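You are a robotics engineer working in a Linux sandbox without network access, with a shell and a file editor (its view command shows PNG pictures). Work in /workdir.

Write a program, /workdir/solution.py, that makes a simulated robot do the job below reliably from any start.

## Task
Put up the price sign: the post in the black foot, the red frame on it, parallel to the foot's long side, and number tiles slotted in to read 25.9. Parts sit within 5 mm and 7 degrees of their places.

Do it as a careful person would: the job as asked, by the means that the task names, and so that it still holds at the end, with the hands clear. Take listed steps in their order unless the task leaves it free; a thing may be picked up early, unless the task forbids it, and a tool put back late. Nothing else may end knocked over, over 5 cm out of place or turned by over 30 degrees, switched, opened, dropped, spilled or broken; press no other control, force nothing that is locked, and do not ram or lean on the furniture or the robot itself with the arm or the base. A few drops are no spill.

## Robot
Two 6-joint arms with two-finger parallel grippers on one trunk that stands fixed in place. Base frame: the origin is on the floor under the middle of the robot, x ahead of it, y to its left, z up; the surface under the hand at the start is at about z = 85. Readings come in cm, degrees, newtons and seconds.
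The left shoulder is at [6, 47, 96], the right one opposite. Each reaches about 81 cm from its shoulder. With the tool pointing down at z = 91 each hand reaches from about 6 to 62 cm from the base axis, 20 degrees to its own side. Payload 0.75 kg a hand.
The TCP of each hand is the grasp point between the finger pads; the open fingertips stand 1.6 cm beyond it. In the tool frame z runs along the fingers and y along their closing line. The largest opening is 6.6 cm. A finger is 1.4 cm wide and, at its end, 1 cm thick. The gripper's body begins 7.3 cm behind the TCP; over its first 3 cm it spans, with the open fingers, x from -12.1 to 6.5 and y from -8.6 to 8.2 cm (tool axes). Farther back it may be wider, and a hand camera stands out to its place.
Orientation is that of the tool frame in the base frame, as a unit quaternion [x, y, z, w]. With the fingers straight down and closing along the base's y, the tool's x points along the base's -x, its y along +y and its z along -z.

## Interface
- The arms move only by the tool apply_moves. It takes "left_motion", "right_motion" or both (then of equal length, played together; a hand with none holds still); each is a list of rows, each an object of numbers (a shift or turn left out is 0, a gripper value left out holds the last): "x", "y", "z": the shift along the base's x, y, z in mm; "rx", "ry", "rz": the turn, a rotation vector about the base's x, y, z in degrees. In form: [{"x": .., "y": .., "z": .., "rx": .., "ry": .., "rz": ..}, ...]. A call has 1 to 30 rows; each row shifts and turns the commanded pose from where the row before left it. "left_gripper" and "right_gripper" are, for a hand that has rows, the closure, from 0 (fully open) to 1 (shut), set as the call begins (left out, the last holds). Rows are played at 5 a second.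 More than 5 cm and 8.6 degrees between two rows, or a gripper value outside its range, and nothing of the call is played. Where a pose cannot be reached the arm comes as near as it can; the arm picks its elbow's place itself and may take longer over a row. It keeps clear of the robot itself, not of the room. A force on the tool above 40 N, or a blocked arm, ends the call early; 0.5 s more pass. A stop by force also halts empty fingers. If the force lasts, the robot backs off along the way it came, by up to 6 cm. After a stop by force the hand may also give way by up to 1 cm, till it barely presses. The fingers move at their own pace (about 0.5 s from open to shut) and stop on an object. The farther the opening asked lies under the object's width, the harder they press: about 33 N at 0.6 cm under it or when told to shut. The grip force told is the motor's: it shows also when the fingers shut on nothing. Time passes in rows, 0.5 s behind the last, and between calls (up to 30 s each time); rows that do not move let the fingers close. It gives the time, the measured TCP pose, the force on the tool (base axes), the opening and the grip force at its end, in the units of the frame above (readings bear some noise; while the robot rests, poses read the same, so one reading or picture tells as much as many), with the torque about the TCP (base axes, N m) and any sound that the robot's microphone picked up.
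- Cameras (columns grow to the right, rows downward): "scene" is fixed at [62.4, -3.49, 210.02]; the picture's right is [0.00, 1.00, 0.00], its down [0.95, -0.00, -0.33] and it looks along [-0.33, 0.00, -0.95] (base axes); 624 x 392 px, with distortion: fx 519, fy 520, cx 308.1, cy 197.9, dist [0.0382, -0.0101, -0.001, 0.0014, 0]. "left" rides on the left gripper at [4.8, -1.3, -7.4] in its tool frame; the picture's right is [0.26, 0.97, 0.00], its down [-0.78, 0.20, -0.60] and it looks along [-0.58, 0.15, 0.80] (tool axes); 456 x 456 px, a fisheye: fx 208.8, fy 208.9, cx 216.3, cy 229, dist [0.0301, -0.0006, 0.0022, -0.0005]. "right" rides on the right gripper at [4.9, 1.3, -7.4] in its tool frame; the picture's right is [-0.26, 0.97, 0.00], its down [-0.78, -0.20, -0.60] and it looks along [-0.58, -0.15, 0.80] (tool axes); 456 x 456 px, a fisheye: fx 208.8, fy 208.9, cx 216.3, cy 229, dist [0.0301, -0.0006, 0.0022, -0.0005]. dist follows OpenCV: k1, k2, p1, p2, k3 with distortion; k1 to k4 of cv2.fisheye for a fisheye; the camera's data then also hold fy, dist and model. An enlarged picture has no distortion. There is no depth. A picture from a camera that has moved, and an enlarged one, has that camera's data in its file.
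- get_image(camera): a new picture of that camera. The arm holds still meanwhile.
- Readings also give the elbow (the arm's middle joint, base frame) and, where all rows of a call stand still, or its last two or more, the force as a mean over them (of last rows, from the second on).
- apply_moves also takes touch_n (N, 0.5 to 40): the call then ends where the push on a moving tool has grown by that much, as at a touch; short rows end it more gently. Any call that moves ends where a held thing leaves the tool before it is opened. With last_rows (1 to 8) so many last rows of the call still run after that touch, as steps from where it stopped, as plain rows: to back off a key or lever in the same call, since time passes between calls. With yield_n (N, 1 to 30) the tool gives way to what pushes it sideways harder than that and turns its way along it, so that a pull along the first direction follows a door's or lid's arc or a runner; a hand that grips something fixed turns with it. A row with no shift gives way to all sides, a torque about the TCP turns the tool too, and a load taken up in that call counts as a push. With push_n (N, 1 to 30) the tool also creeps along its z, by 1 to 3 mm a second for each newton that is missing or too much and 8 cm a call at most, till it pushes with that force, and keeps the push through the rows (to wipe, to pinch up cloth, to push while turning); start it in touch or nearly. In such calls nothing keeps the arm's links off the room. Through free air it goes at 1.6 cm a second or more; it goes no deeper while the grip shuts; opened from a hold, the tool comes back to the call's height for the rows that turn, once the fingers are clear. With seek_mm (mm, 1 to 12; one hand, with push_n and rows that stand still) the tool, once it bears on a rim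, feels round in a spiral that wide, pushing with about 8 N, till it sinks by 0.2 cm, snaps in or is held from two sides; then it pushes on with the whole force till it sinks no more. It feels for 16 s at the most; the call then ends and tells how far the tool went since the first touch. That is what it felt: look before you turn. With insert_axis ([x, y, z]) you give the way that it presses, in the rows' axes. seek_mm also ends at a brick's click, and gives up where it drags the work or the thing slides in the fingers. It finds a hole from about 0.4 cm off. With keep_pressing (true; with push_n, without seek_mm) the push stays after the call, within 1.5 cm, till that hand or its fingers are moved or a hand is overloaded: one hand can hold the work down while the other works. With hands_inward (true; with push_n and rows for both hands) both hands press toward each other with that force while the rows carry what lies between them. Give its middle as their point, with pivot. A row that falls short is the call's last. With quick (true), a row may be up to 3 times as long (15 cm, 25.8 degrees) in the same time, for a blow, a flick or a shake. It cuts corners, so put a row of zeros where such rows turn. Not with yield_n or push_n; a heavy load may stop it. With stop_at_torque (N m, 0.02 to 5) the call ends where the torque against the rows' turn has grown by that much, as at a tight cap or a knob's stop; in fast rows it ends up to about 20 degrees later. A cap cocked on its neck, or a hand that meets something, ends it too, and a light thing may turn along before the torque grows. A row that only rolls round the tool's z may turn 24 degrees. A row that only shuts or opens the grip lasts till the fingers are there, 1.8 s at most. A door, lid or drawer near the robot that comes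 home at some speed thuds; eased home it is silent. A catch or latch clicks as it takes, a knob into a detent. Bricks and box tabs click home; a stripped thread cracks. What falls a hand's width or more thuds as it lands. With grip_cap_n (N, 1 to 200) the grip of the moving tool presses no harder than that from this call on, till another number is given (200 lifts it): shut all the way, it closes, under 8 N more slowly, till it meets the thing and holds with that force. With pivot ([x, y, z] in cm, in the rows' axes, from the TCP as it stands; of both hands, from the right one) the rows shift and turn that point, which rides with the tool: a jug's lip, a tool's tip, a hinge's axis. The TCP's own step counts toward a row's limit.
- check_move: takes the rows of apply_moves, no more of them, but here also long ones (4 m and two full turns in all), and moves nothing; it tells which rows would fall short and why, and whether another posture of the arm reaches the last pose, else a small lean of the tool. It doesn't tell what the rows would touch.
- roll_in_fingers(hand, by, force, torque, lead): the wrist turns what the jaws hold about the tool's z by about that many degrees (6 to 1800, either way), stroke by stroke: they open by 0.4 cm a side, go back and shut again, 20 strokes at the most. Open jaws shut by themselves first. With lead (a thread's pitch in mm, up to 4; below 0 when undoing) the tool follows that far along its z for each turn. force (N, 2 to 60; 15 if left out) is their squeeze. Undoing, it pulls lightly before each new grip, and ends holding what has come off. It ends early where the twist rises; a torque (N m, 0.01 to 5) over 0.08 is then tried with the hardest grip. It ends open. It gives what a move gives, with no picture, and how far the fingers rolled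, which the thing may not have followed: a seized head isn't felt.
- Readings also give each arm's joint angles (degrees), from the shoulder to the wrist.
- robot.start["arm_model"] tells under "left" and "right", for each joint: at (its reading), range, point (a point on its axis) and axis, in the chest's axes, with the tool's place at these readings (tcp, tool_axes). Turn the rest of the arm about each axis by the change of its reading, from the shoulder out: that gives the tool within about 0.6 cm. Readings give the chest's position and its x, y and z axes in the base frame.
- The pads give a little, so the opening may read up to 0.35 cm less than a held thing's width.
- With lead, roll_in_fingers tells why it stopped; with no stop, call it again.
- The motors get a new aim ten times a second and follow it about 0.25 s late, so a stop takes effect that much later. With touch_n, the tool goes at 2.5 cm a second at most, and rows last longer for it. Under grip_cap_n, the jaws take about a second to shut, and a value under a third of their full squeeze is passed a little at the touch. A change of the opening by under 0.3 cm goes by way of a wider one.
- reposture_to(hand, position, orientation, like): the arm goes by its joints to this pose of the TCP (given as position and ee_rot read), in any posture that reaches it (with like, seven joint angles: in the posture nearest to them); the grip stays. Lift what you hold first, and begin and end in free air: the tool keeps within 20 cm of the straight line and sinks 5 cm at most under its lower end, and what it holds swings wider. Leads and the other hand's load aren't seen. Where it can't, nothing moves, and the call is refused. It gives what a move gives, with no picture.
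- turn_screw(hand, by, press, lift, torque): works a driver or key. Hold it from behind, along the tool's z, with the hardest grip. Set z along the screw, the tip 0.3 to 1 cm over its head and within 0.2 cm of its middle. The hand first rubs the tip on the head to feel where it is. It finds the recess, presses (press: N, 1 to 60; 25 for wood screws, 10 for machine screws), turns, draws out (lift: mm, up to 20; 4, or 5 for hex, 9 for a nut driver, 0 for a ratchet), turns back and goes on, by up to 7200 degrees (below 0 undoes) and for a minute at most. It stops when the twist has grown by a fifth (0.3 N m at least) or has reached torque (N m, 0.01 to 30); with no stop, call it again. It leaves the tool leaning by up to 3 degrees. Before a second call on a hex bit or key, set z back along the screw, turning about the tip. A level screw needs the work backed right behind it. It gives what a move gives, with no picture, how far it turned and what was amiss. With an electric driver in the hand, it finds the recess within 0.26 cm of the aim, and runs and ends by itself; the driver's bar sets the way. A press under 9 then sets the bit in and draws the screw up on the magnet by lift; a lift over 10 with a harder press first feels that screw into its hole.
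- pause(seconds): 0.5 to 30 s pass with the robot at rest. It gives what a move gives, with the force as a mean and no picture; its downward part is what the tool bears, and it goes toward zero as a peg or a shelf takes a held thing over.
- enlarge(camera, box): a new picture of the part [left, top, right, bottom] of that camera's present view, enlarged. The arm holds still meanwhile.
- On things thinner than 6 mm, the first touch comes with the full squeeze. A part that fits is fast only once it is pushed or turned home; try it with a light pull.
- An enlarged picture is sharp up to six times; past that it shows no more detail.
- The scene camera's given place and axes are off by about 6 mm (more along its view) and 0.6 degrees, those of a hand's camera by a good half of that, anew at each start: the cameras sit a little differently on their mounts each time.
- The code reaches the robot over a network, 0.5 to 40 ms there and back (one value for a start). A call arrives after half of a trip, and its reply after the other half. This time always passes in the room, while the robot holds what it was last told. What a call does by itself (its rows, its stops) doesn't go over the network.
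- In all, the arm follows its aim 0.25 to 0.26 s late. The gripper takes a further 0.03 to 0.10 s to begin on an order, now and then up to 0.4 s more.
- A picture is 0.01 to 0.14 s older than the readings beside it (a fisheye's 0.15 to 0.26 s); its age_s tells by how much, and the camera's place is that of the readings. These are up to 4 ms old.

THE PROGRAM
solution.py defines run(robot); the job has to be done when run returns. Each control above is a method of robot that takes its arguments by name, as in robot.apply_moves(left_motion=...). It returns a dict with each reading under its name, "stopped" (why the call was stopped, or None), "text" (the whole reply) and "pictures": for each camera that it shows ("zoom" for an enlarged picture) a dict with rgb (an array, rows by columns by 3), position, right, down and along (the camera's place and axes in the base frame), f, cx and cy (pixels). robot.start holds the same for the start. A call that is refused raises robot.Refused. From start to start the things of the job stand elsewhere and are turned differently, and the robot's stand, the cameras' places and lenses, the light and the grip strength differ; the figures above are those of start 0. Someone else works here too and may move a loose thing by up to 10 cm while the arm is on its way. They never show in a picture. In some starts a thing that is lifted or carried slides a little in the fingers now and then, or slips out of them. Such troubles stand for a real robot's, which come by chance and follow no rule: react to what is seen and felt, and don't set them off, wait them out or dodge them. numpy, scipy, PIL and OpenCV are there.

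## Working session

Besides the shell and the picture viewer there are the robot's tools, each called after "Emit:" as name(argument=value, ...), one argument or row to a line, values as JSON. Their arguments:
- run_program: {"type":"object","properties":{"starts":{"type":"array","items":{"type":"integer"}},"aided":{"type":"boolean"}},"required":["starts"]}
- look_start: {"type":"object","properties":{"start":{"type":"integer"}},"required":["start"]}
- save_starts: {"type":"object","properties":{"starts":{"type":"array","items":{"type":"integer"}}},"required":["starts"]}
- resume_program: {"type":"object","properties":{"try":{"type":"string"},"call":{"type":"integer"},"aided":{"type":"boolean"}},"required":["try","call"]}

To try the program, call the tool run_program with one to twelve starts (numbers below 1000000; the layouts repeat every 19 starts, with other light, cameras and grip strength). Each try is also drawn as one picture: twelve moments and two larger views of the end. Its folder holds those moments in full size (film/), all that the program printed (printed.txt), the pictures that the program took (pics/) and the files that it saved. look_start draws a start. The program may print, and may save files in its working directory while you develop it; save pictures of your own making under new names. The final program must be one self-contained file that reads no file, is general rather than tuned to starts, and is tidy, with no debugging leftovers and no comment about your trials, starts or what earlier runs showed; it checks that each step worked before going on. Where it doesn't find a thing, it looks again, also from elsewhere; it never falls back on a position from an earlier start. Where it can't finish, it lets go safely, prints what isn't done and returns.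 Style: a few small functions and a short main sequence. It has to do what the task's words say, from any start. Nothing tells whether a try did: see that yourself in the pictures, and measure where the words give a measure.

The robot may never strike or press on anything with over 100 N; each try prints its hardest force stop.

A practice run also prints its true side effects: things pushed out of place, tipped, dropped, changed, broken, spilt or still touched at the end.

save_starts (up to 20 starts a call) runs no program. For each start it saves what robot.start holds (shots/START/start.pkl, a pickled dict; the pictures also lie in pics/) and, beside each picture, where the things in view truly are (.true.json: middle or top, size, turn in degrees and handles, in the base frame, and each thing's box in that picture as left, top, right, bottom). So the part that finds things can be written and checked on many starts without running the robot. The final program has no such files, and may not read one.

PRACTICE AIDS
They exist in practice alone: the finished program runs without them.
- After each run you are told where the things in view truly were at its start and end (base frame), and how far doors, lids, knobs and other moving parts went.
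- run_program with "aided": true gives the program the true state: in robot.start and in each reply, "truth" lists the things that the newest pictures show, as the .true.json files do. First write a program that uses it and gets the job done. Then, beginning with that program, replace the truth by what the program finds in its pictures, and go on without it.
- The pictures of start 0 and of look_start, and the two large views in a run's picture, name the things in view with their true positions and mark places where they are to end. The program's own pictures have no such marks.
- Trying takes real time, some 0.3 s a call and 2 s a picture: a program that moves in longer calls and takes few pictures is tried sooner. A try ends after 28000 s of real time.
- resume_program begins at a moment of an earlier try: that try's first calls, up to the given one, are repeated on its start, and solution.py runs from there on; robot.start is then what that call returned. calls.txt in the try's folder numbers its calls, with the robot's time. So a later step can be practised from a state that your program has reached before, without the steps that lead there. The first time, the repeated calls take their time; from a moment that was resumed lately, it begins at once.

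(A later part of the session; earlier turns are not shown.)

Emit:
run_program(
  starts=[166,158,185,204,170,171,172,173,174,175,176,177],
  aided=true,
)

```text
start 166: the program ran to its end; ended at 1451 s after 572 calls; force stops 0; side effects: none; picture: runs/045_start166/film.png
truly, at the start (base frame, cm): sign foot middle [49.2, 10.0, 86.9], turned 154.0 degrees; sign post middle [47.4, -5.3, 91.1], turned -105.0 degrees; price frame middle [37.6, 11.6, 88.8], turned 86.0 degrees; number two tile middle [39.9, -21.9, 88.9], turned -105.0 degrees; number five tile middle [48.6, -11.4, 88.9], turned -105.0 degrees; number nine tile middle [45.3, -23.4, 88.9], turned -105.0 degrees; number eight tile middle [43.2, -9.9, 88.9], turned -105.0 degrees; power switch middle [62.7, 30.5, 90.0], turned to 10.0 degrees (shut -10.0, open 10.0); right bench drawer middle [52.2, -58.9, 69.1], slid to 0.0 (shut 0.0, open 38.0); number one tile middle [41.6, -15.9, 88.9], turned -105.0 degrees; clear key middle [67.5, 28.0, 89.9], slid to -0.0 (shut 0.0, open 0.3); tile holder middle [44.8, -14.7, 86.2], turned -105.0 degrees; print key middle [67.5, 33.0, 89.9], slid to -0.0 (shut 0.0, open 0.3); number four tile middle [47.0, -17.4, 88.9], turned -105.0 degrees
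truly, at the end (base frame, cm): sign foot middle [39.8, 7.1, 86.9], turned -15.0 degrees; sign post middle [39.6, -11.4, 85.8], turned 74.0 degrees; price frame middle [37.6, 24.0, 88.8], turned 87.0 degrees; number two tile middle [39.9, -21.9, 88.9], turned -105.0 degrees; number five tile middle [48.6, -11.4, 88.9], turned -105.0 degrees; number nine tile middle [45.3, -23.4, 88.9], turned -105.0 degrees
truly, parts that move: power switch turns from -10 (shut) to 10 (open) degrees: 10 at the start, 10 to 10 on the way, 10 at the end; right bench drawer slides from 0 (shut) to 380 (open) mm: 0 at the start, 0 to 0 on the way, 0 at the end; clear key slides from 0 (shut) to 3 (open) mm: -0 at the start, -0 to -0 on the way, -0 at the end; print key slides from 0 (shut) to 3 (open) mm: -0 at the start, -0 to -0 on the way, -0 at the end; left bench drawer slides from 0 (shut) to 380 (open) mm: 0 at the start, 0 to 0 on the way, 0 at the end
Setback: the right arm stopped: stopped in row 17 (right hand): the held thing left the tool; the commanded pose is now the measured one
Setback: the arms cannot reach the sign
Setback: the foot is not where it was
Setback: the sign is still out of reach
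Setback: the arms cannot reach the sign
Setback: the arms cannot reach the sign
Giving up: too many setbacks
Not done: the post is not in its place
Not done: the frame is not in its place
Not done: the tile 2 is not in its place
Not done: the tile 5 is not in its place
Not done: the tile 9 is not in its place

start 158: the program ran to its end; ended at 625 s after 309 calls; force stops 0; side effects: none; picture: runs/045_start158/film.png
truly, at the start (base frame, cm): sign foot middle [38.5, 7.9, 86.9], turned 69.0 degrees; sign post middle [33.9, -8.9, 91.1], turned -57.0 degrees; price frame middle [36.8, 26.4, 88.8], turned 149.0 degrees; number two tile middle [41.4, -25.4, 88.9], turned -57.0 degrees; number five tile middle [39.3, -12.0, 88.9], turned -57.0 degrees; number nine tile middle [46.1, -22.3, 88.9], turned -57.0 degrees; number eight tile middle [34.6, -15.1, 88.9], turned -57.0 degrees; power switch middle [52.7, 30.5, 90.0], turned to 10.0 degrees (shut -10.0, open 10.0); print key middle [57.5, 33.0, 89.9], slid to -0.0 (shut 0.0, open 0.3); clear key middle [57.5, 28.0, 89.9], slid to -0.0 (shut 0.0, open 0.3); number one tile middle [38.0, -20.3, 88.9], turned -57.0 degrees; number four tile middle [42.7, -17.2, 88.9], turned -57.0 degrees; tile holder middle [39.3, -17.0, 86.2], turned -57.0 degrees; price station middle [66.5, 21.5, 95.7], turned -90.0 degrees; printer lid middle [74.9, 30.5, 93.9], turned to -0.0 degrees (shut 0.0, open 105.0); left bench drawer middle [42.2, -11.2, 69.1], slid to 0.0 (shut 0.0, open 38.0)
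truly, at the end (base frame, cm): sign foot middle [35.8, 4.9, 86.9], turned 69.0 degrees; sign post middle [35.8, 4.9, 91.7], turned -21.0 degrees; price frame middle [35.8, 4.9, 98.6], turned -111.0 degrees; number two tile middle [36.9, 7.9, 101.1], turned -111.0 degrees; number five tile middle [35.4, 3.8, 101.1], turned -111.0 degrees; number nine tile middle [33.6, -1.0, 101.1], turned -110.0 degrees; number one tile middle [37.8, -20.4, 88.9], turned -56.0 degrees; power switch middle [52.7, 30.5, 90.0], turned to 10.0 degrees (shut -10.0, open 10.0); number eight tile middle [34.4, -15.2, 88.9], turned -57.0 degrees
truly, parts that move: power switch turns from -10 (shut) to 10 (open) degrees: 10 at the start, 10 to 10 on the way, 10 at the end; print key slides from 0 (shut) to 3 (open) mm: -0 at the start, -0 to -0 on the way, -0 at the end; clear key slides from 0 (shut) to 3 (open) mm: -0 at the start, -0 to -0 on the way, -0 at the end; printer lid turns from 0 (shut) to 105 (open) degrees: -0 at the start, -0 to -0 on the way, -0 at the end; left bench drawer slides from 0 (shut) to 380 (open) mm: 0 at the start, 0 to 0 on the way, 0 at the end; right bench drawer slides from 0 (shut) to 380 (open) mm: 0 at the start, 0 to 0 on the way, 0 at the end

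start 185: the program ran to its end; ended at 832 s after 378 calls; force stops 0; side effects: none; picture: runs/045_start185/film.png
truly, at the start (base frame, cm): sign foot middle [49.2, 10.0, 86.9], turned 154.0 degrees; sign post middle [47.4, -5.3, 91.1], turned -105.0 degrees; price frame middle [37.6, 11.6, 88.8], turned 86.0 degrees; number two tile middle [39.9, -21.9, 88.9], turned -105.0 degrees; number five tile middle [48.6, -11.4, 88.9], turned -105.0 degrees; number nine tile middle [45.3, -23.4, 88.9], turned -105.0 degrees; number eight tile middle [43.2, -9.9, 88.9], turned -105.0 degrees; number one tile middle [41.6, -15.9, 88.9], turned -105.0 degrees; power switch middle [62.7, 30.5, 90.0], turned to 10.0 degrees (shut -10.0, open 10.0); tile holder middle [44.8, -14.7, 86.2], turned -105.0 degrees; number four tile middle [47.0, -17.4, 88.9], turned -105.0 degrees; right bench drawer middle [52.2, -58.9, 69.1], slid to 0.0 (shut 0.0, open 38.0); clear key middle [67.5, 28.0, 89.9], slid to -0.0 (shut 0.0, open 0.3); print key middle [67.5, 33.0, 89.9], slid to -0.0 (shut 0.0, open 0.3)
truly, at the end (base frame, cm): sign foot middle [38.5, 4.0, 86.9], turned -112.0 degrees; sign post middle [38.5, 4.0, 91.7], turned -113.0 degrees; price frame middle [38.5, 3.9, 98.6], turned -113.0 degrees; number two tile middle [39.7, 7.0, 101.1], turned -113.0 degrees; number five tile middle [38.0, 2.9, 101.1], turned -113.0 degrees; number nine tile middle [36.1, -1.8, 101.1], turned -112.0 degrees
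truly, parts that move: power switch turns from -10 (shut) to 10 (open) degrees: 10 at the start, 10 to 10 on the way, 10 at the end; right bench drawer slides from 0 (shut) to 380 (open) mm: 0 at the start, 0 to 0 on the way, 0 at the end; clear key slides from 0 (shut) to 3 (open) mm: -0 at the start, -0 to -0 on the way, -0 at the end; print key slides from 0 (shut) to 3 (open) mm: -0 at the start, -0 to -0 on the way, -0 at the end; left bench drawer slides from 0 (shut) to 380 (open) mm: 0 at the start, 0 to 0 on the way, 0 at the end; printer lid turns from 0 (shut) to 105 (open) degrees: -0 at the start, -0 to -0 on the way, -0 at the end
Setback: the foot is not where it was

start 204: the program ran to its end; ended at 734 s after 346 calls; force stops 0; side effects: none; picture: runs/045_start204/film.png
truly, at the start (base frame, cm): sign foot middle [49.2, 10.0, 86.9], turned 154.0 degrees; sign post middle [47.4, -5.3, 91.1], turned -105.0 degrees; price frame middle [37.6, 11.6, 88.8], turned 86.0 degrees; number two tile middle [39.9, -21.9, 88.9], turned -105.0 degrees; number five tile middle [48.6, -11.4, 88.9], turned -105.0 degrees; number nine tile middle [45.3, -23.4, 88.9], turned -105.0 degrees; number eight tile middle [43.2, -9.9, 88.9], turned -105.0 degrees; power switch middle [62.7, 30.5, 90.0], turned to 10.0 degrees (shut -10.0, open 10.0); right bench drawer middle [52.2, -58.9, 69.1], slid to 0.0 (shut 0.0, open 38.0); number one tile middle [41.6, -15.9, 88.9], turned -105.0 degrees; clear key middle [67.5, 28.0, 89.9], slid to -0.0 (shut 0.0, open 0.3); tile holder middle [44.8, -14.7, 86.2], turned -105.0 degrees; print key middle [67.5, 33.0, 89.9], slid to -0.0 (shut 0.0, open 0.3)
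truly, at the end (base frame, cm): sign foot middle [38.9, 4.1, 86.9], turned 70.0 degrees; sign post middle [38.9, 4.0, 91.7], turned -110.0 degrees; price frame middle [38.9, 4.0, 98.6], turned -110.0 degrees; number two tile middle [39.9, 7.1, 101.1], turned -110.0 degrees; number five tile middle [38.5, 3.0, 101.1], turned -110.0 degrees; number nine tile middle [36.7, -1.8, 101.1], turned -110.0 degrees
truly, parts that move: power switch turns from -10 (shut) to 10 (open) degrees: 10 at the start, 10 to 10 on the way, 10 at the end; right bench drawer slides from 0 (shut) to 380 (open) mm: 0 at the start, 0 to 0 on the way, 0 at the end; clear key slides from 0 (shut) to 3 (open) mm: -0 at the start, -0 to -0 on the way, -0 at the end; print key slides from 0 (shut) to 3 (open) mm: -0 at the start, -0 to -0 on the way, -0 at the end; left bench drawer slides from 0 (shut) to 380 (open) mm: 0 at the start, 0 to 0 on the way, 0 at the end

start 170: the program ran to its end; ended at 697 s after 347 calls; force stops 0; side effects: none; picture: runs/045_start170/film.png
truly, at the start (base frame, cm): sign foot middle [37.0, 1.0, 86.9], turned -178.0 degrees; sign post middle [37.4, -13.1, 91.1], turned -83.0 degrees; price frame middle [38.7, 25.2, 88.8], turned -162.0 degrees; number two tile middle [37.0, -31.3, 88.9], turned -83.0 degrees; number five tile middle [40.9, -18.2, 88.9], turned -83.0 degrees; number nine tile middle [42.6, -30.5, 88.9], turned -83.0 degrees; number eight tile middle [35.4, -19.0, 88.9], turned -83.0 degrees; number one tile middle [36.2, -25.1, 88.9], turned -83.0 degrees; number four tile middle [41.7, -24.4, 88.9], turned -83.0 degrees; tile holder middle [38.7, -22.8, 86.2], turned -83.0 degrees; power switch middle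 [52.7, 25.5, 90.0], turned to 10.0 degrees (shut -10.0, open 10.0); clear key middle [57.5, 23.0, 89.9], slid to -0.0 (shut 0.0, open 0.3); print key middle [57.5, 28.0, 89.9], slid to -0.0 (shut 0.0, open 0.3); left bench drawer middle [42.2, -16.2, 69.1], slid to 0.0 (shut 0.0, open 38.0); right-foot cream plush mule middle [67.0, -12.6, 88.8], turned -87.0 degrees
truly, at the end (base frame, cm): sign foot middle [34.5, -1.8, 86.9], turned -178.0 degrees; sign post middle [34.5, -1.9, 91.7], turned 2.0 degrees; price frame middle [34.5, -1.9, 98.6], turned -179.0 degrees; number two tile middle [37.8, -1.8, 101.1], turned -179.0 degrees; number five tile middle [33.4, -1.9, 101.1], turned -179.0 degrees; number nine tile middle [28.3, -2.0, 101.1], turned -179.0 degrees; number one tile middle [36.1, -25.2, 88.9], turned -82.0 degrees; number four tile middle [41.6, -24.4, 88.9], turned -82.0 degrees; number eight tile middle [35.2, -19.0, 88.9], turned -82.0 degrees; tile holder middle [38.6, -22.8, 86.2], turned -82.0 degrees
truly, parts that move: power switch turns from -10 (shut) to 10 (open) degrees: 10 at the start, 10 to 10 on the way, 10 at the end; clear key slides from 0 (shut) to 3 (open) mm: -0 at the start, -0 to -0 on the way, -0 at the end; print key slides from 0 (shut) to 3 (open) mm: -0 at the start, -0 to -0 on the way, -0 at the end; left bench drawer slides from 0 (shut) to 380 (open) mm: 0 at the start, 0 to 0 on the way, 0 at the end; printer lid turns from 0 (shut) to 105 (open) degrees: -0 at the start, -0 to -0 on the way, -0 at the end
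Setback: the foot is not where it was

start 171: the program ran to its end; ended at 571 s after 285 calls; force stops 0; side effects: none; picture: runs/045_start171/film.png
truly, at the start (base frame, cm): sign foot middle [33.4, 2.4, 86.9], turned 90.0 degrees; sign post middle [31.7, -12.1, 91.1], turned -72.0 degrees; price frame middle [36.3, 19.0, 88.8], turned 3.0 degrees; number two tile middle [34.5, -30.1, 88.9], turned -72.0 degrees; number five tile middle [36.0, -16.6, 88.9], turned -72.0 degrees; number nine tile middle [39.8, -28.4, 88.9], turned -72.0 degrees; number eight tile middle [30.7, -18.3, 88.9], turned -72.0 degrees; number one tile middle [32.6, -24.2, 88.9], turned -72.0 degrees; number four tile middle [37.9, -22.5, 88.9], turned -72.0 degrees; tile holder middle [34.7, -21.5, 86.2], turned -72.0 degrees; power switch middle [52.7, 20.5, 90.0], turned to 10.0 degrees (shut -10.0, open 10.0); clear key middle [57.5, 18.0, 89.9], slid to -0.0 (shut 0.0, open 0.3); print key middle [57.5, 23.0, 89.9], slid to -0.0 (shut 0.0, open 0.3); price station middle [66.5, 11.5, 95.7], turned -90.0 degrees
truly, at the end (base frame, cm): sign foot middle [33.4, 2.4, 86.9], turned 90.0 degrees; sign post middle [33.4, 2.4, 91.7], turned 0.0 degrees; price frame middle [33.4, 2.4, 98.6], turned -90.0 degrees; number two tile middle [33.3, 5.6, 101.1], turned -90.0 degrees; number five tile middle [33.3, 1.2, 101.1], turned -90.0 degrees; number nine tile middle [33.4, -3.9, 101.1], turned -90.0 degrees; number one tile middle [32.5, -24.2, 88.9], turned -72.0 degrees; number four tile middle [37.9, -22.5, 88.9], turned -72.0 degrees; number eight tile middle [30.6, -18.3, 88.9], turned -72.0 degrees; tile holder middle [34.6, -21.5, 86.2], turned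 -72.0 degrees
truly, parts that move: power switch turns from -10 (shut) to 10 (open) degrees: 10 at the start, 10 to 10 on the way, 10 at the end; clear key slides from 0 (shut) to 3 (open) mm: -0 at the start, -0 to -0 on the way, -0 at the end; print key slides from 0 (shut) to 3 (open) mm: -0 at the start, -0 to -0 on the way, -0 at the end; left bench drawer slides from 0 (shut) to 380 (open) mm: 0 at the start, 0 to 0 on the way, 0 at the end; printer lid turns from 0 (shut) to 105 (open) degrees: -0 at the start, -0 to -0 on the way, -0 at the end

start 172: the program ran to its end; ended at 639 s after 319 calls; force stops 0; side effects: none; picture: runs/045_start172/film.png
truly, at the start (base frame, cm): sign foot middle [39.3, -0.8, 86.9], turned 47.0 degrees; sign post middle [31.0, -16.5, 91.1], turned -85.0 degrees; price frame middle [39.1, 18.7, 88.8], turned -80.0 degrees; number two tile middle [29.6, -34.7, 88.9], turned -85.0 degrees; number five tile middle [34.2, -21.9, 88.9], turned -85.0 degrees; number nine tile middle [35.2, -34.2, 88.9], turned -85.0 degrees; number eight tile middle [28.6, -22.3, 88.9], turned -85.0 degrees; number four tile middle [34.7, -28.0, 88.9], turned -85.0 degrees; number one tile middle [29.1, -28.5, 88.9], turned -85.0 degrees; tile holder middle [31.8, -26.3, 86.2], turned -85.0 degrees; power switch middle [52.7, 20.5, 90.0], turned to 10.0 degrees (shut -10.0, open 10.0); clear key middle [57.5, 18.0, 89.9], slid to -0.0 (shut 0.0, open 0.3); print key middle [57.5, 23.0, 89.9], slid to -0.0 (shut 0.0, open 0.3); right-foot cream plush mule middle [67.0, -17.6, 88.8], turned -87.0 degrees; left bench drawer middle [42.2, -21.2, 69.1], slid to 0.0 (shut 0.0, open 38.0); left-foot cream plush mule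 middle [67.0, -30.0, 88.7], turned -93.0 degrees
truly, at the end (base frame, cm): sign foot middle [39.2, -1.1, 86.9], turned 73.0 degrees; sign post middle [39.2, -1.1, 91.7], turned -17.0 degrees; price frame middle [39.2, -1.1, 98.6], turned -107.0 degrees; number two tile middle [40.1, 2.0, 101.1], turned -107.0 degrees; number five tile middle [38.8, -2.2, 101.1], turned -107.0 degrees; number nine tile middle [37.3, -7.0, 101.1], turned -107.0 degrees; number one tile middle [29.1, -28.5, 88.9], turned -85.0 degrees; number four tile middle [34.7, -28.0, 88.9], turned -85.0 degrees; number eight tile middle [28.6, -22.3, 88.9], turned -85.0 degrees; tile holder middle [31.7, -26.3, 86.2], turned -85.0 degrees
truly, parts that move: power switch turns from -10 (shut) to 10 (open) degrees: 10 at the start, 10 to 10 on the way, 10 at the end; clear key slides from 0 (shut) to 3 (open) mm: -0 at the start, -0 to -0 on the way, -0 at the end; print key slides from 0 (shut) to 3 (open) mm: -0 at the start, -0 to -0 on the way, -0 at the end; left bench drawer slides from 0 (shut) to 380 (open) mm: 0 at the start, 0 to 0 on the way, 0 at the end; printer lid turns from 0 (shut) to 105 (open) degrees: -0 at the start, -0 to -0 on the way, -0 at the end

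start 173: the program ran to its end; ended at 573 s after 295 calls; force stops 0; side effects: none; picture: runs/045_start173/film.png
truly, at the start (base frame, cm): sign foot middle [38.8, 0.5, 86.9], turned 86.0 degrees; sign post middle [36.9, -15.0, 91.1], turned -82.0 degrees; price frame middle [39.4, 22.1, 88.8], turned -47.0 degrees; number two tile middle [36.7, -33.2, 88.9], turned -82.0 degrees; number five tile middle [40.4, -20.1, 88.9], turned -82.0 degrees; number nine tile middle [42.2, -32.4, 88.9], turned -82.0 degrees; number eight tile middle [34.9, -20.9, 88.9], turned -82.0 degrees; number one tile middle [35.8, -27.1, 88.9], turned -82.0 degrees; number four tile middle [41.3, -26.3, 88.9], turned -82.0 degrees; tile holder middle [38.3, -24.7, 86.2], turned -82.0 degrees; power switch middle [52.7, 25.5, 90.0], turned to 10.0 degrees (shut -10.0, open 10.0); clear key middle [57.5, 23.0, 89.9], slid to -0.0 (shut 0.0, open 0.3); print key middle [57.5, 28.0, 89.9], slid to -0.0 (shut 0.0, open 0.3); right-foot cream plush mule middle [67.0, -12.6, 88.8], turned -87.0 degrees; left bench drawer middle [42.2, -16.2, 69.1], slid to 0.0 (shut 0.0, open 38.0); left-foot cream plush mule middle [67.0, -25.0, 88.7], turned -93.0 degrees
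truly, at the end (base frame, cm): sign foot middle [38.8, 0.5, 86.9], turned 86.0 degrees; sign post middle [38.8, 0.5, 91.7], turned -4.0 degrees; price frame middle [38.8, 0.4, 98.6], turned -94.0 degrees; number two tile middle [38.9, 3.7, 101.1], turned -94.0 degrees; number five tile middle [38.6, -0.7, 101.1], turned -94.0 degrees; number nine tile middle [38.3, -5.8, 101.1], turned -94.0 degrees; number one tile middle [35.8, -27.1, 88.9], turned -82.0 degrees; number four tile middle [41.3, -26.3, 88.9], turned -82.0 degrees; number eight tile middle [34.9, -21.0, 88.9], turned -82.0 degrees; tile holder middle [38.2, -24.7, 86.2], turned -82.0 degrees
truly, parts that move: power switch turns from -10 (shut) to 10 (open) degrees: 10 at the start, 10 to 10 on the way, 10 at the end; clear key slides from 0 (shut) to 3 (open) mm: -0 at the start, -0 to -0 on the way, -0 at the end; print key slides from 0 (shut) to 3 (open) mm: -0 at the start, -0 to -0 on the way, -0 at the end; left bench drawer slides from 0 (shut) to 380 (open) mm: 0 at the start, 0 to 0 on the way, 0 at the end; printer lid turns from 0 (shut) to 105 (open) degrees: -0 at the start, -0 to -0 on the way, -0 at the end; right bench drawer slides from 0 (shut) to 380 (open) mm: 0 at the start, 0 to 0 on the way, 0 at the end

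start 174: the program ran to its end; ended at 563 s after 294 calls; force stops 0; side effects: none; picture: runs/045_start174/film.png
truly, at the start (base frame, cm): sign foot middle [35.0, -7.7, 86.9], turned -164.0 degrees; sign post middle [43.8, -26.6, 91.1], turned -101.0 degrees; price frame middle [39.9, 7.6, 88.8], turned 28.0 degrees; number two tile middle [37.5, -43.7, 88.9], turned -101.0 degrees; number five tile middle [45.4, -32.7, 88.9], turned -101.0 degrees; number nine tile middle [43.0, -44.8, 88.9], turned -101.0 degrees; number eight tile middle [40.0, -31.6, 88.9], turned -101.0 degrees; power switch middle [52.7, 10.5, 90.0], turned to 10.0 degrees (shut -10.0, open 10.0); number one tile middle [38.7, -37.6, 88.9], turned -101.0 degrees; clear key middle [57.5, 8.0, 89.9], slid to -0.0 (shut 0.0, open 0.3); number four tile middle [44.2, -38.7, 88.9], turned -101.0 degrees; tile holder middle [41.9, -36.2, 86.2], turned -101.0 degrees; print key middle [57.5, 13.0, 89.9], slid to -0.0 (shut 0.0, open 0.3); price station middle [66.5, 1.5, 95.7], turned -90.0 degrees; right-foot cream plush mule middle [67.0, -27.6, 88.8], turned -87.0 degrees
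truly, at the end (base frame, cm): sign foot middle [35.0, -7.7, 86.9], turned -164.0 degrees; sign post middle [35.0, -7.6, 91.7], turned 16.0 degrees; price frame middle [35.0, -7.6, 98.6], turned 15.0 degrees; number two tile middle [31.8, -8.5, 101.1], turned 15.0 degrees; number five tile middle [36.0, -7.4, 101.1], turned 15.0 degrees; number nine tile middle [41.0, -6.1, 101.1], turned 15.0 degrees; number one tile middle [38.7, -37.6, 88.9], turned -101.0 degrees; number eight tile middle [40.0, -31.6, 88.9], turned -101.0 degrees; number four tile middle [44.2, -38.8, 88.9], turned -101.0 degrees; tile holder middle [41.9, -36.2, 86.2], turned -101.0 degrees
truly, parts that move: power switch turns from -10 (shut) to 10 (open) degrees: 10 at the start, 10 to 10 on the way, 10 at the end; clear key slides from 0 (shut) to 3 (open) mm: -0 at the start, -0 to -0 on the way, -0 at the end; print key slides from 0 (shut) to 3 (open) mm: -0 at the start, -0 to -0 on the way, -0 at the end; printer lid turns from 0 (shut) to 105 (open) degrees: -0 at the start, -0 to -0 on the way, -0 at the end; left bench drawer slides from 0 (shut) to 380 (open) mm: 0 at the start, 0 to 0 on the way, 0 at the end

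start 175: the program ran to its end; ended at 694 s after 330 calls; force stops 0; side effects: none; picture: runs/045_start175/film.png
truly, at the start (base frame, cm): sign foot middle [36.1, 0.0, 86.9], turned -17.0 degrees; sign post middle [30.7, -15.5, 91.1], turned -63.0 degrees; price frame middle [36.2, 19.2, 88.8], turned 19.0 degrees; number two tile middle [36.2, -32.9, 88.9], turned -63.0 degrees; number five tile middle [35.7, -19.3, 88.9], turned -63.0 degrees; number nine tile middle [41.3, -30.4, 88.9], turned -63.0 degrees; number eight tile middle [30.7, -21.8, 88.9], turned -63.0 degrees; number one tile middle [33.5, -27.3, 88.9], turned -63.0 degrees; number four tile middle [38.5, -24.8, 88.9], turned -63.0 degrees; tile holder middle [35.1, -24.3, 86.2], turned -63.0 degrees; power switch middle [52.7, 20.5, 90.0], turned to 10.0 degrees (shut -10.0, open 10.0); clear key middle [57.5, 18.0, 89.9], slid to -0.0 (shut 0.0, open 0.3); print key middle [57.5, 23.0, 89.9], slid to -0.0 (shut 0.0, open 0.3); price station middle [66.5, 11.5, 95.7], turned -90.0 degrees; left bench drawer middle [42.2, -21.2, 69.1], slid to 0.0 (shut 0.0, open 38.0); right-foot cream plush mule middle [67.0, -17.6, 88.8], turned -87.0 degrees
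truly, at the end (base frame, cm): sign foot middle [33.0, -2.8, 86.9], turned -4.0 degrees; sign post middle [33.0, -2.8, 91.7], turned -4.0 degrees; price frame middle [32.9, -2.8, 98.6], turned 176.0 degrees; number two tile middle [36.2, -3.1, 101.1], turned 176.0 degrees; number five tile middle [31.9, -2.8, 101.1], turned 176.0 degrees; number nine tile middle [26.7, -2.4, 101.1], turned 176.0 degrees; number one tile middle [33.4, -27.3, 88.9], turned -64.0 degrees; number eight tile middle [30.7, -21.8, 88.9], turned -64.0 degrees; number four tile middle [38.4, -24.9, 88.9], turned -63.0 degrees; tile holder middle [35.0, -24.3, 86.2], turned -64.0 degrees
truly, parts that move: power switch turns from -10 (shut) to 10 (open) degrees: 10 at the start, 10 to 10 on the way, 10 at the end; clear key slides from 0 (shut) to 3 (open) mm: -0 at the start, -0 to -0 on the way, -0 at the end; print key slides from 0 (shut) to 3 (open) mm: -0 at the start, -0 to -0 on the way, -0 at the end; left bench drawer slides from 0 (shut) to 380 (open) mm: 0 at the start, 0 to 0 on the way, 0 at the end; printer lid turns from 0 (shut) to 105 (open) degrees: -0 at the start, -0 to -0 on the way, -0 at the end

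start 176: the program ran to its end; ended at 629 s after 301 calls; force stops 0; side effects: none; picture: runs/045_start176/film.png
truly, at the start (base frame, cm): sign foot middle [31.7, -2.5, 86.9], turned 173.0 degrees; sign post middle [38.5, -19.3, 91.1], turned -86.0 degrees; price frame middle [43.1, 3.1, 88.8], turned -91.0 degrees; number two tile middle [37.1, -37.5, 88.9], turned -86.0 degrees; number five tile middle [41.7, -24.7, 88.9], turned -86.0 degrees; number nine tile middle [42.6, -37.1, 88.9], turned -86.0 degrees; number eight tile middle [36.1, -25.1, 88.9], turned -86.0 degrees; number one tile middle [36.6, -31.3, 88.9], turned -86.0 degrees; number four tile middle [42.2, -30.9, 88.9], turned -86.0 degrees; tile holder middle [39.2, -29.1, 86.2], turned -86.0 degrees; power switch middle [52.7, 15.5, 90.0], turned to 10.0 degrees (shut -10.0, open 10.0); clear key middle [57.5, 13.0, 89.9], slid to -0.0 (shut 0.0, open 0.3); print key middle [57.5, 18.0, 89.9], slid to -0.0 (shut 0.0, open 0.3); right-foot cream plush mule middle [67.0, -22.6, 88.8], turned -87.0 degrees; left bench drawer middle [42.2, -26.2, 69.1], slid to 0.0 (shut 0.0, open 38.0); left-foot cream plush mule middle [67.0, -35.0, 88.7], turned -93.0 degrees
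truly, at the end (base frame, cm): sign foot middle [31.7, -2.5, 86.9], turned 173.0 degrees; sign post middle [31.7, -2.5, 91.7], turned -7.0 degrees; price frame middle [31.7, -2.5, 98.6], turned 172.0 degrees; number two tile middle [34.9, -3.0, 101.1], turned 172.0 degrees; number five tile middle [30.5, -2.4, 101.1], turned 172.0 degrees; number nine tile middle [25.5, -1.7, 101.1], turned 172.0 degrees; number one tile middle [36.5, -31.3, 88.9], turned -86.0 degrees; number eight tile middle [36.0, -25.1, 88.9], turned -86.0 degrees; number four tile middle [42.1, -30.9, 88.9], turned -86.0 degrees; tile holder middle [39.2, -29.1, 86.2], turned -86.0 degrees
truly, parts that move: power switch turns from -10 (shut) to 10 (open) degrees: 10 at the start, 10 to 10 on the way, 10 at the end; clear key slides from 0 (shut) to 3 (open) mm: -0 at the start, -0 to -0 on the way, -0 at the end; print key slides from 0 (shut) to 3 (open) mm: -0 at the start, -0 to -0 on the way, -0 at the end; left bench drawer slides from 0 (shut) to 380 (open) mm: 0 at the start, 0 to 0 on the way, 0 at the end; printer lid turns from 0 (shut) to 105 (open) degrees: -0 at the start, -0 to -0 on the way, -0 at the end; right bench drawer slides from 0 (shut) to 380 (open) mm: 0 at the start, 0 to 0 on the way, 0 at the end

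start 177: the program ran to its end; ended at 644 s after 322 calls; force stops 0; side effects: none; picture: runs/045_start177/film.png
truly, at the start (base frame, cm): sign foot middle [38.5, 7.8, 86.9], turned 69.0 degrees; sign post middle [33.9, -8.9, 91.1], turned -57.0 degrees; price frame middle [36.8, 26.4, 88.8], turned 149.0 degrees; number two tile middle [41.4, -25.4, 88.9], turned -57.0 degrees; number five tile middle [39.3, -12.0, 88.9], turned -57.0 degrees; number nine tile middle [46.1, -22.4, 88.9], turned -57.0 degrees; number eight tile middle [34.6, -15.1, 88.9], turned -57.0 degrees; number one tile middle [38.0, -20.3, 88.9], turned -57.0 degrees; number four tile middle [42.7, -17.2, 88.9], turned -57.0 degrees; tile holder middle [39.2, -17.1, 86.2], turned -57.0 degrees; power switch middle [52.7, 30.5, 90.0], turned to 10.0 degrees (shut -10.0, open 10.0); clear key middle [57.5, 28.0, 89.9], slid to -0.0 (shut 0.0, open 0.3); print key middle [57.5, 33.0, 89.9], slid to -0.0 (shut 0.0, open 0.3); left bench drawer middle [42.2, -11.2, 69.1], slid to 0.0 (shut 0.0, open 38.0); price station middle [66.5, 21.5, 95.7], turned -90.0 degrees; right-foot cream plush mule middle [67.0, -7.6, 88.8], turned -87.0 degrees
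truly, at the end (base frame, cm): sign foot middle [35.6, 4.9, 86.9], turned 69.0 degrees; sign post middle [35.6, 4.9, 91.7], turned -21.0 degrees; price frame middle [35.6, 4.9, 98.6], turned -111.0 degrees; number two tile middle [36.7, 7.9, 101.1], turned -111.0 degrees; number five tile middle [35.2, 3.9, 101.1], turned -110.0 degrees; number nine tile middle [33.4, -0.9, 101.1], turned -110.0 degrees; number one tile middle [37.8, -20.4, 88.9], turned -56.0 degrees; power switch middle [52.7, 30.5, 90.0], turned to 10.0 degrees (shut -10.0, open 10.0); number eight tile middle [34.4, -15.2, 88.9], turned -57.0 degrees
truly, parts that move: power switch turns from -10 (shut) to 10 (open) degrees: 10 at the start, 10 to 10 on the way, 10 at the end; clear key slides from 0 (shut) to 3 (open) mm: -0 at the start, -0 to -0 on the way, -0 at the end; print key slides from 0 (shut) to 3 (open) mm: -0 at the start, -0 to -0 on the way, -0 at the end; left bench drawer slides from 0 (shut) to 380 (open) mm: 0 at the start, 0 to 0 on the way, 0 at the end; printer lid turns from 0 (shut) to 105 (open) degrees: -0 at the start, -0 to -0 on the way, -0 at the end; right bench drawer slides from 0 (shut) to 380 (open) mm: 0 at the start, 0 to 0 on the way, 0 at the end
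```

```bash
cd /workdir; cut -c1-170 runs/045_start166/log.txt | grep -v " see \|mount\|find frame scene\|find holder scene" | head -120
```

```text
[4 11s] s001 find foot scene [49.86 10.13 87.15] x [-0.89  0.45  0.00] z [0.00 0.00 1.00] 99 [49.2, 10.0, 86.9] 154.0 0
[10 21s] s004 find holder left [ 44.99 -15.00  86.36] x [-0.29 -0.96  0.00] z [0.00 0.00 1.00] 94 [44.8, -14.7, 86.2] -105.0 0
[18 38s] s006 look left foot [-0.57  0.11 -0.07 -0.02 -2.08  3.60] 97/88
[27 56s] s008 look right foot [-0.27 -0.65 -0.31 -2.43 -0.69  1.25] 100/95
[34 72s] s009 look left frame [-0.17 -0.05 -0.29  0.46  0.06  0.10] 96/99
[41 86s] s010 look right holder [ 0.22  0.12 -0.04  1.10  1.14  0.38] 79/93
[42 93s] PLAN 180 [('frame', [0.0, 12.0], 0), ('foot', [-10.0, -6.0], -85)] 16s
[42 93s] GRASP frame left x -1.1 heading 180 tilt 30  strain 0.00
[48 120s] s011 look left frame [ 0.26 -0.17  0.19 -0.27  1.01  0.36] 71/100
[52 127s] s012 look left frame [ 0.58 -0.30 -0.16 -0.40  0.50  0.68] 62/72
[54 134s]   held 1.1 [-0.03  0.00 -0.05  0.00 -0.25  0.00]
[60 153s]   press (0.08 -0.07 1.06|2) (-0.05 -0.18 0.45|9) (-0.23 -0.39 0.41|16)
[66 166s] s013 find foot scene [49.86 10.13 87.15] x [-0.89  0.45  0.00] z [0.00 0.00 1.00] 99 [49.2, 10.0, 86.9] 154.0 0
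[68 166s] PLAN 180 [('foot', [-10.0, -6.0], -85)] 15s
[68 166s] GRASP foot left x 0.0 heading 180 tilt 30  strain 0.00
[73 190s] s016 look left foot [-0.03 -0.18  0.06  0.05 -0.32  0.02] 100/100
[77 196s] s017 look left foot [-0.04 -0.34  0.14 -0.29 -0.06  0.08] 97/100
[79 203s]   held 2.81 [ 0.09  0.00  0.04  0.00 -0.11  0.00]
[88 226s] s018 find foot scene [40.19  4.09 87.15] x [0.35 0.94 0.00] z [0.00 0.00 1.00] 100 [39.6, 3.9, 86.9] 70.0 0
[90 226s] PLAN 180 [] 0s
[90 226s] GRASP post right x 0.0 heading 180 tilt 40  strain 0.02
[96 239s] s021 look right holder [ 0.13  0.08  0.26 -0.11  0.57 -0.53] 90/98
[100 245s] s022 look right holder [ 0.08  0.15  0.21 -0.04  0.53 -0.55] 88/94
[102 251s]   held 1.5 [ 0.02  0.00 -0.06  0.00  0.24  0.00]
[104 259s] TEXT stopped in row 17 (right hand): the held thing left the tool; the commanded pose is now the measured one ['heard: thud, thud', 'stopped in row 17 (right h
[104 259s] TROUBLE the right arm stopped: stopped in row 17 (right hand): the held thing left the tool; the commanded pose is now the measured one
[114 273s] s023 find foot scene [40.19  4.08 87.15] x [0.35 0.94 0.00] z [0.00 0.00 1.00] 100 [39.6, 3.9, 86.9] 70.0 0
[121 283s] s026 look left foot [ 0.03 -0.17 -0.08  0.28 -0.49 -0.16] 73/48
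[121 283s]   seated post False share 0.14 height 0.99 true-est [-14.24  -5.37  -6.89] yaw 4 tilts 90 0
[128 300s] s027 look left holder [-0.12 -0.30  0.01  0.22  0.59 -0.46] 78/58
[128 300s]   seated post False share 0.20 height 0.00 true-est [ 8.16 -5.91 -5.30] yaw -1 tilts 90 0
[132 309s] s028 find post scene [45.36  4.88 85.90] x [ 0.93 -0.36  0.00] z [0.36 0.93 0.01] 54 [39.6, -11.4, 85.8] 74.0 90
[136 316s] s029 find post left [ 39.57 -12.95  85.75] x [ 0.96 -0.28 -0.00] z [-0.28 -0.96 -0.00] 96 [39.6, -11.4, 85.8] 74.0 90
[137 324s] PLAN 0 [('foot', [-2.0, 0.0], 13)] 7s
[137 324s] GRASP foot left x 0.0 heading -90 tilt 30  strain 0.00
[142 339s] s030 look left foot [-0.10 -0.03 -0.09  0.10  0.09 -0.08] 97/100
[146 346s] s031 look left foot [-0.03 -0.17  0.06 -0.27  0.50  0.19] 85/73
[148 353s]   held 2.8 [ 0.02  0.00 -0.01  0.00 -0.03  0.00]
[156 373s] s032 find foot scene [37.98  3.85 87.15] x [0.13 0.99 0.00] z [0.00 0.00 1.00] 100 [37.4, 3.6, 86.9] 83.0 0
[160 373s] s035 find post scene [42.58  3.61 85.53] x [ 0.97 -0.13 -0.20] z [ 0.13  0.99 -0.02] 58 [39.6, -11.4, 85.8] 74.0 90
[164 384s] s036 find post left [ 39.53 -12.86  85.81] x [ 0.96 -0.28 -0.00] z [-0.28 -0.96  0.00] 96 [39.6, -11.4, 85.8] 74.0 90
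[165 392s] PLAN 0 [('foot', [3.0, 3.0], -26)] 6s
[165 392s] GRASP foot left x 0.0 heading -90 tilt 30  strain 0.00
[170 406s] s037 look left foot [-0.13 -0.02 -0.19  0.03  0.37 -0.16] 98/100
[174 412s] s038 look left foot [ 0.13 -0.12 -0.04 -0.21 -0.82 -0.06] 80/97
[176 419s]   held 2.8 [-0.05  0.00  0.03  0.00 -0.12  0.00]
[186 440s] s039 find foot scene [40.12  6.05 87.15] x [0.57 0.82 0.00] z [0.00 0.00 1.00] 100 [39.5, 5.8, 86.9] 56.0 0
[189 440s] s042 find post scene [41.68 11.64 85.91] x [0.58 0.81 0.00] z [-0.81  0.58  0.01] 80 [39.6, -11.4, 85.8] 74.0 90
[189 440s] TROUBLE the arms cannot reach the sign
[197 453s] s043 find foot scene [40.12  6.05 87.15] x [0.57 0.82 0.00] z [0.00 0.00 1.00] 100 [39.5, 5.8, 86.9] 56.0 0
[200 453s] s046 find post scene [41.69 11.63 85.92] x [0.58 0.81 0.01] z [-0.81  0.58  0.01] 77 [39.6, -11.4, 85.8] 74.0 90
[204 462s] s047 find post left [ 39.53 -12.92  85.79] x [ 0.96 -0.28  0.00] z [-0.28 -0.96 -0.00] 96 [39.6, -11.4, 85.8] 74.0 90
[205 469s] PLAN 0 [('foot', [0.0, 0.0], 26)] 14s
[205 469s] GRASP foot left x 0.0 heading -90 tilt 15  strain 0.03
[210 492s] s048 look left foot [ 0.02 -0.09  0.25 -1.07 -0.73  0.27] 95/100
[214 498s] s049 look left foot [-0.09 -0.03  0.10 -0.55  0.18  0.22] 98/100
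[216 504s]   held 2.77 [ 0.02  0.00 -0.02  0.00 -0.06  0.00]
[224 524s] s050 find foot scene [40.00  5.95 87.15] x [0.14 0.99 0.00] z [0.00 0.00 1.00] 100 [39.4, 5.7, 86.9] 83.0 0
[227 524s] s053 find post scene [44.62  5.68 85.61] x [ 0.97 -0.14 -0.19] z [ 0.14  0.99 -0.01] 57 [39.6, -11.4, 85.8] 74.0 90
[231 534s] s054 find post left [ 39.53 -12.89  85.83] x [ 0.96 -0.28 -0.00] z [-0.28 -0.96  0.00] 98 [39.6, -11.4, 85.8] 74.0 90
[232 541s] PLAN 0 [('foot', [0.0, 2.0], 13)] 13s
[232 541s] GRASP foot left x 0.0 heading -90 tilt 30  strain 0.00
[237 562s] s055 look left foot [-0.18 -0.04 -0.13 -0.14  0.40 -0.15] 100/100
[241 569s] s056 look left foot [ 0.08 -0.12 -0.00 -0.30 -0.71 -0.05] 84/97
[243 576s]   held 2.78 [ 0.10  0.00 -0.08  0.00  0.23  0.00]
[252 596s] s057 find foot scene [39.74  7.92 87.15] x [-0.10  0.99  0.00] z [0.00 0.00 1.00] 85 [39.0, 7.9, 86.9] 97.0 0
[255 596s] s060 find post scene [44.41  6.02 85.46] x [ 0.99  0.10 -0.08] z [ 0.10 -0.99 -0.04] 69 [39.6, -11.4, 85.8] 74.0 90
[259 607s] s061 find post left [ 39.46 -12.91  85.96] x [ 0.96 -0.29  0.00] z [-0.29 -0.96  0.00] 95 [39.6, -11.4, 85.8] 74.0 90
[260 615s] PLAN 0 [('foot', [0.0, -2.0], -26)] 15s
[260 615s] GRASP foot left x 0.0 heading -90 tilt 25  strain 0.00
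[265 638s] s062 look left foot [ 0.06 -0.27 -0.07 -0.27 -0.35 -0.27] 100/100
[269 645s] s063 look left foot [-0.01 -0.31 -0.05 -0.22 -0.08  0.01] 91/100
[272 653s]   held 2.78 [ 0.09  0.00 -0.03  0.00  0.25  0.00]
[280 673s] s064 find foot scene [40.25  6.42 87.15] x [0.34 0.94 0.00] z [0.00 0.00 1.00] 100 [39.6, 6.2, 86.9] 71.0 0
[283 673s] s067 find post scene [44.74  5.81 85.73] x [ 0.93 -0.33  0.14] z [ 0.34  0.94 -0.00] 49 [39.6, -11.4, 85.8] 74.0 90
[287 684s] s068 find post left [ 39.55 -12.84  85.79] x [ 0.96 -0.28  0.00] z [-0.28 -0.96 -0.00] 96 [39.6, -11.4, 85.8] 74.0 90
[288 692s] PLAN 0 [('foot', [-2.0, -0.0], 13)] 16s
[288 692s] GRASP foot left x 0.0 heading -90 tilt 30  strain 0.00
[293 716s] s069 look left foot [-0.01  0.07 -0.08  0.21 -0.23  0.01] 100/100
[297 722s] s070 look left foot [ 0.03 -0.09 -0.01 -0.07 -0.23  0.01] 96/100
[299 728s]   held 2.76 [0.01 0.00 0.02 0.00 0.18 0.00]
[308 747s] s071 find foot scene [38.37  6.15 87.15] x [0.12 0.99 0.00] z [0.00 0.00 1.00] 68 [37.4, 5.9, 86.9] 84.0 0
[312 747s] s074 find post scene [42.93  8.03 86.04] x [ 0.97 -0.11 -0.20] z [0.12 0.99 0.03] 65 [39.6, -11.4, 85.8] 74.0 90
[316 762s] s075 find foot left [37.96  6.40 87.15] x [0.11 0.99 0.00] z [0.00 0.00 1.00] 98 [37.4, 5.9, 86.9] 84.0 0
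[317 762s] s076 find post left [ 39.50 -12.80  85.75] x [ 0.96 -0.28  0.00] z [-0.28 -0.96 -0.00] 96 [39.6, -11.4, 85.8] 74.0 90
[318 772s] PLAN 0 [('foot', [2.0, 0.0], 0)] 15s
[318 772s] GRASP foot left x 0.0 heading -90 tilt 45  strain 0.00
[323 795s] s077 look left foot [ 0.05  0.14 -0.18  0.38 -0.23 -0.18] 99/45
[326 801s] TROUBLE the foot is not where it was
[326 801s] s078 look left foot [0.00 0.00 0.00 0.00 0.00 0.00] 13
[334 816s] s079 find foot scene [40.74  7.52 87.15] x [0.13 0.99 0.00] z [0.00 0.00 1.00] 99 [40.1, 7.3, 86.9] 83.0 0
[337 816s] s082 find post scene [45.35  7.07 85.77] x [ 0.98 -0.13 -0.18] z [0.13 0.99 0.01] 59 [39.6, -11.4, 85.8] 74.0 90
[341 828s] s083 find post left [40.54 -9.37 85.86] x [ 0.96 -0.28 -0.01] z [0.28 0.96 0.01] 98 [39.6, -11.4, 85.8] 74.0 90
[342 836s] PLAN 0 [('foot', [0.0, -2.0], 13)] 22s
[342 836s] GRASP foot left x 0.0 heading -90 tilt 35  strain 0.00
[347 865s] s084 look left foot [-0.20 -0.75 -0.44  1.92 -2.02  3.17] 98/100
[351 872s] s085 look left foot [-0.10 -0.87 -0.31  1.86 -2.13  3.45] 76/99
[353 880s]   held 2.78 [-0.03  0.00 -0.04  0.00  0.29  0.00]
[362 900s] s086 find foot scene [40.76  5.30 87.15] x [-0.09  1.00  0.00] z [0.00 0.00 1.00] 68 [39.8, 5.1, 86.9] 96.0 0
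[366 900s] s089 find post scene [45.11  3.33 85.71] x [ 0.99  0.09 -0.08] z [ 0.09 -1.00 -0.01] 64 [39.6, -11.4, 85.8] 74.0 90
[371 918s] s090 find foot left [40.28  5.63 87.15] x [-0.10  1.00  0.00] z [0.00 0.00 1.00] 93 [39.8, 5.1, 86.9] 96.0 0
[372 918s] s091 find post left [ 39.49 -12.55  85.69] x [ 0.96 -0.29  0.00] z [-0.29 -0.96  0.01] 92 [39.6, -11.4, 85.8] 74.0 90
[373 930s] PLAN 0 [('foot', [-2.0, 0.0], 0)] 16s
[373 930s] GRASP foot left x 0.0 heading -90 tilt 30  strain 0.00
[378 954s] s092 look left foot [ 0.19  0.18 -0.10 -0.70  0.03 -0.27] 92/100
[382 960s] s093 look left foot [ 0.18  0.44 -0.10  0.45  0.02 -0.22] 79/97
[385 970s]   held 2.79 [0.14 0.00 0.04 0.00 0.09 0.00]
[394 990s] s094 find foot scene [38.84  5.54 87.15] x [-0.10  0.99  0.00] z [0.00 0.00 1.00] 68 [38.3, 5.5, 86.9] 97.0 0
[397 990s] s097 find post scene [43.64  3.21 85.52] x [ 0.99  0.10 -0.09] z [ 0.10 -0.99 -0.03] 67 [39.6, -11.4, 85.8] 74.0 90
[401 1002s] s098 find foot left [38.82  5.89 87.15] x [-0.11  0.99  0.00] z [0.00 0.00 1.00] 98 [38.3, 5.5, 86.9] 97.0 0
[402 1002s] s099 find post left [ 39.53 -12.85  85.76] x [ 0.96 -0.28  0.00] z [-0.28 -0.96 -0.00] 96 [39.6, -11.4, 85.8] 74.0 90
[403 1010s] PLAN 0 [('foot', [0.0, 0.0], -13)] 13s
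[403 1010s] GRASP foot left x 0.0 heading 180 tilt 20  strain 0.00
[409 1034s] s100 look left foot [ 0.11  0.14 -0.06  0.10 -0.82  0.05] 88/70
[413 1041s] s101 look left foot [-0.02  0.01  0.04 -1.09 -0.49  0.34] 64/100
[416 1049s]   held 2.79 [ 0.03  0.00 -0.04  0.00 -0.12  0.00]
[425 1072s] s102 find foot scene [38.84  5.65 87.15] x [0.11 0.99 0.00] z [0.00 0.00 1.00] 100 [38.2, 5.4, 86.9] 84.0 0
[428 1072s] s105 find post scene [43.75  7.56 85.98] x [ 0.98 -0.11 -0.19] z [0.12 0.99 0.02] 65 [39.6, -11.4, 85.8] 74.0 90
[432 1082s] s106 find post left [ 39.37 -12.80  85.65] x [ 0.96 -0.28 -0.00] z [-0.28 -0.96 -0.01] 97 [39.6, -11.4, 85.8] 74.0 90
[433 1091s] PLAN 0 [('foot', [0.0, 2.0], 0)] 18s
```

View /workdir/runs/045_start166/film.png

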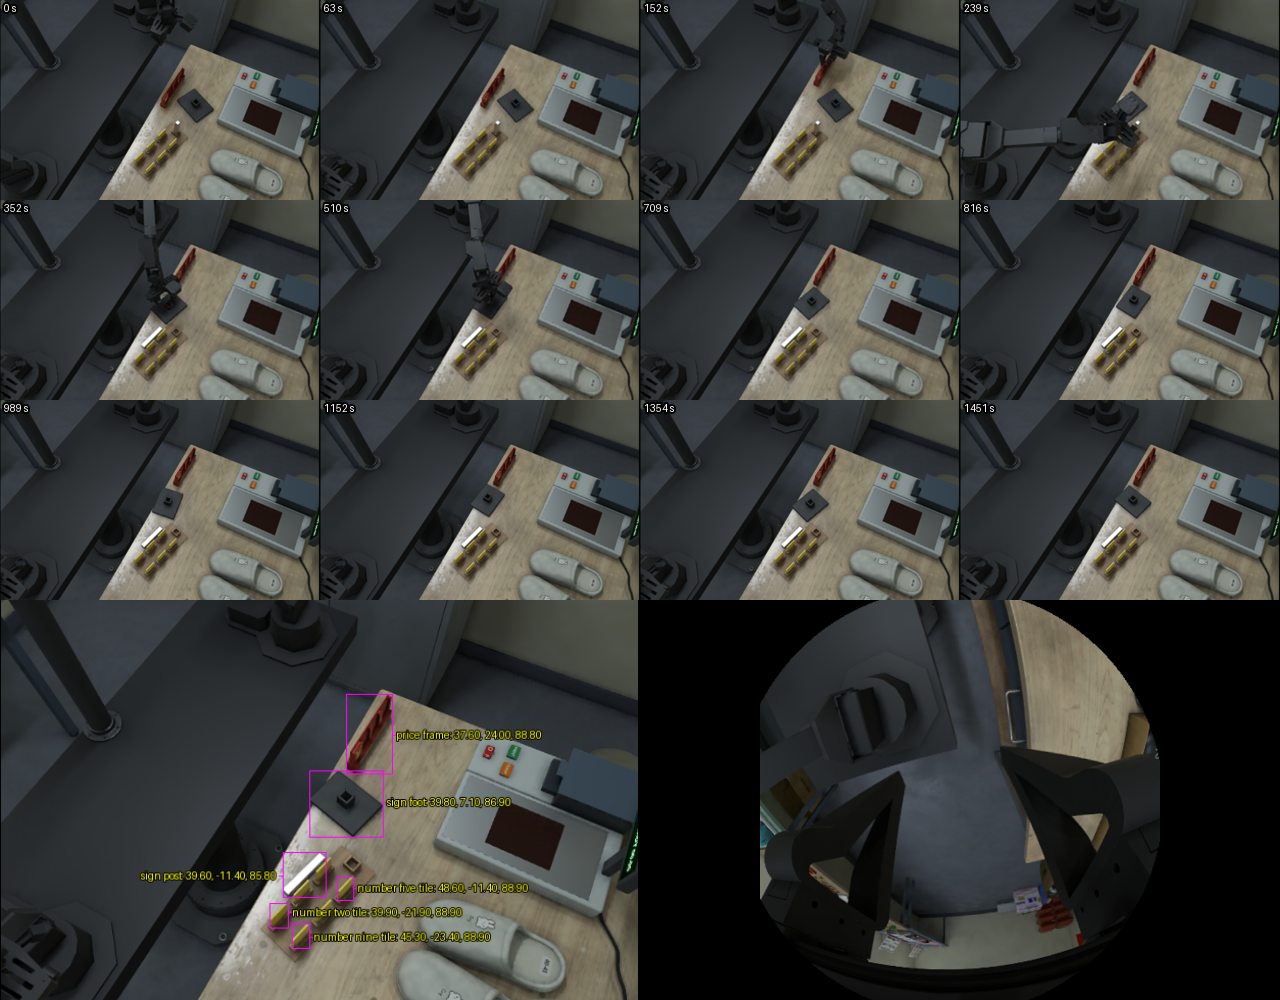

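```bash
cd /workdir; ls -d runs/0[2-4]* | wc -l; for d in runs/0[2-4]*; do [ -f $d/log.txt ] && awk -v d=$d '/GRASP/{g=$4; n++} /TROUBLE.*(left the tool|has slipped)/{print d, "grasp#" n, g, $0}' $d/log.txt | cut -c1-130; done; echo; sed -n 100,106p runs/045_start166/calls.txt | cut -c1-250; for r in 030 031 038 041 042 043 044 045; do ls -d runs/${r}_* | wc -l; done | paste -s
```

```text
145
runs/027_start13 grasp#3 frame [124 253s] TROUBLE the left arm stopped: stopped in row 8 (left hand): the held thing left the tool
runs/027_start27 grasp#4 frame [128 303s] TROUBLE the left arm stopped: stopped in row 8 (left hand): the held thing left the tool
runs/031_start100 grasp#3 tile [244 472s] TROUBLE the right arm stopped: stopped in row 11 (right hand): the held thing left the t
runs/031_start101 grasp#3 frame [124 233s] TROUBLE the left arm stopped: stopped in row 1 (left hand): the held thing left the too
runs/035_start7 grasp#6 foot [195 465s] TROUBLE the right arm stopped: stopped in row 25 (right hand): the held thing left the too
runs/038_start118 grasp#4 frame [127 265s] TROUBLE the left arm stopped: stopped in row 17 (left hand): the held thing left the to
runs/038_start126 grasp#2 frame [118 276s] TROUBLE the right arm stopped: stopped in row 8 (right hand): the held thing left the t
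runs/045_start166 grasp#3 post [104 259s] TROUBLE the right arm stopped: stopped in row 17 (right hand): the held thing left the t

100 245.5 s enlarge
101 249.8 s apply_moves
102 251.2 s apply_moves
103 255.3 s apply_moves
104 259.2 s apply_moves
105 260.2 s pause
106 261.2 s pause
12	12	12	12	10	12	12	12
```

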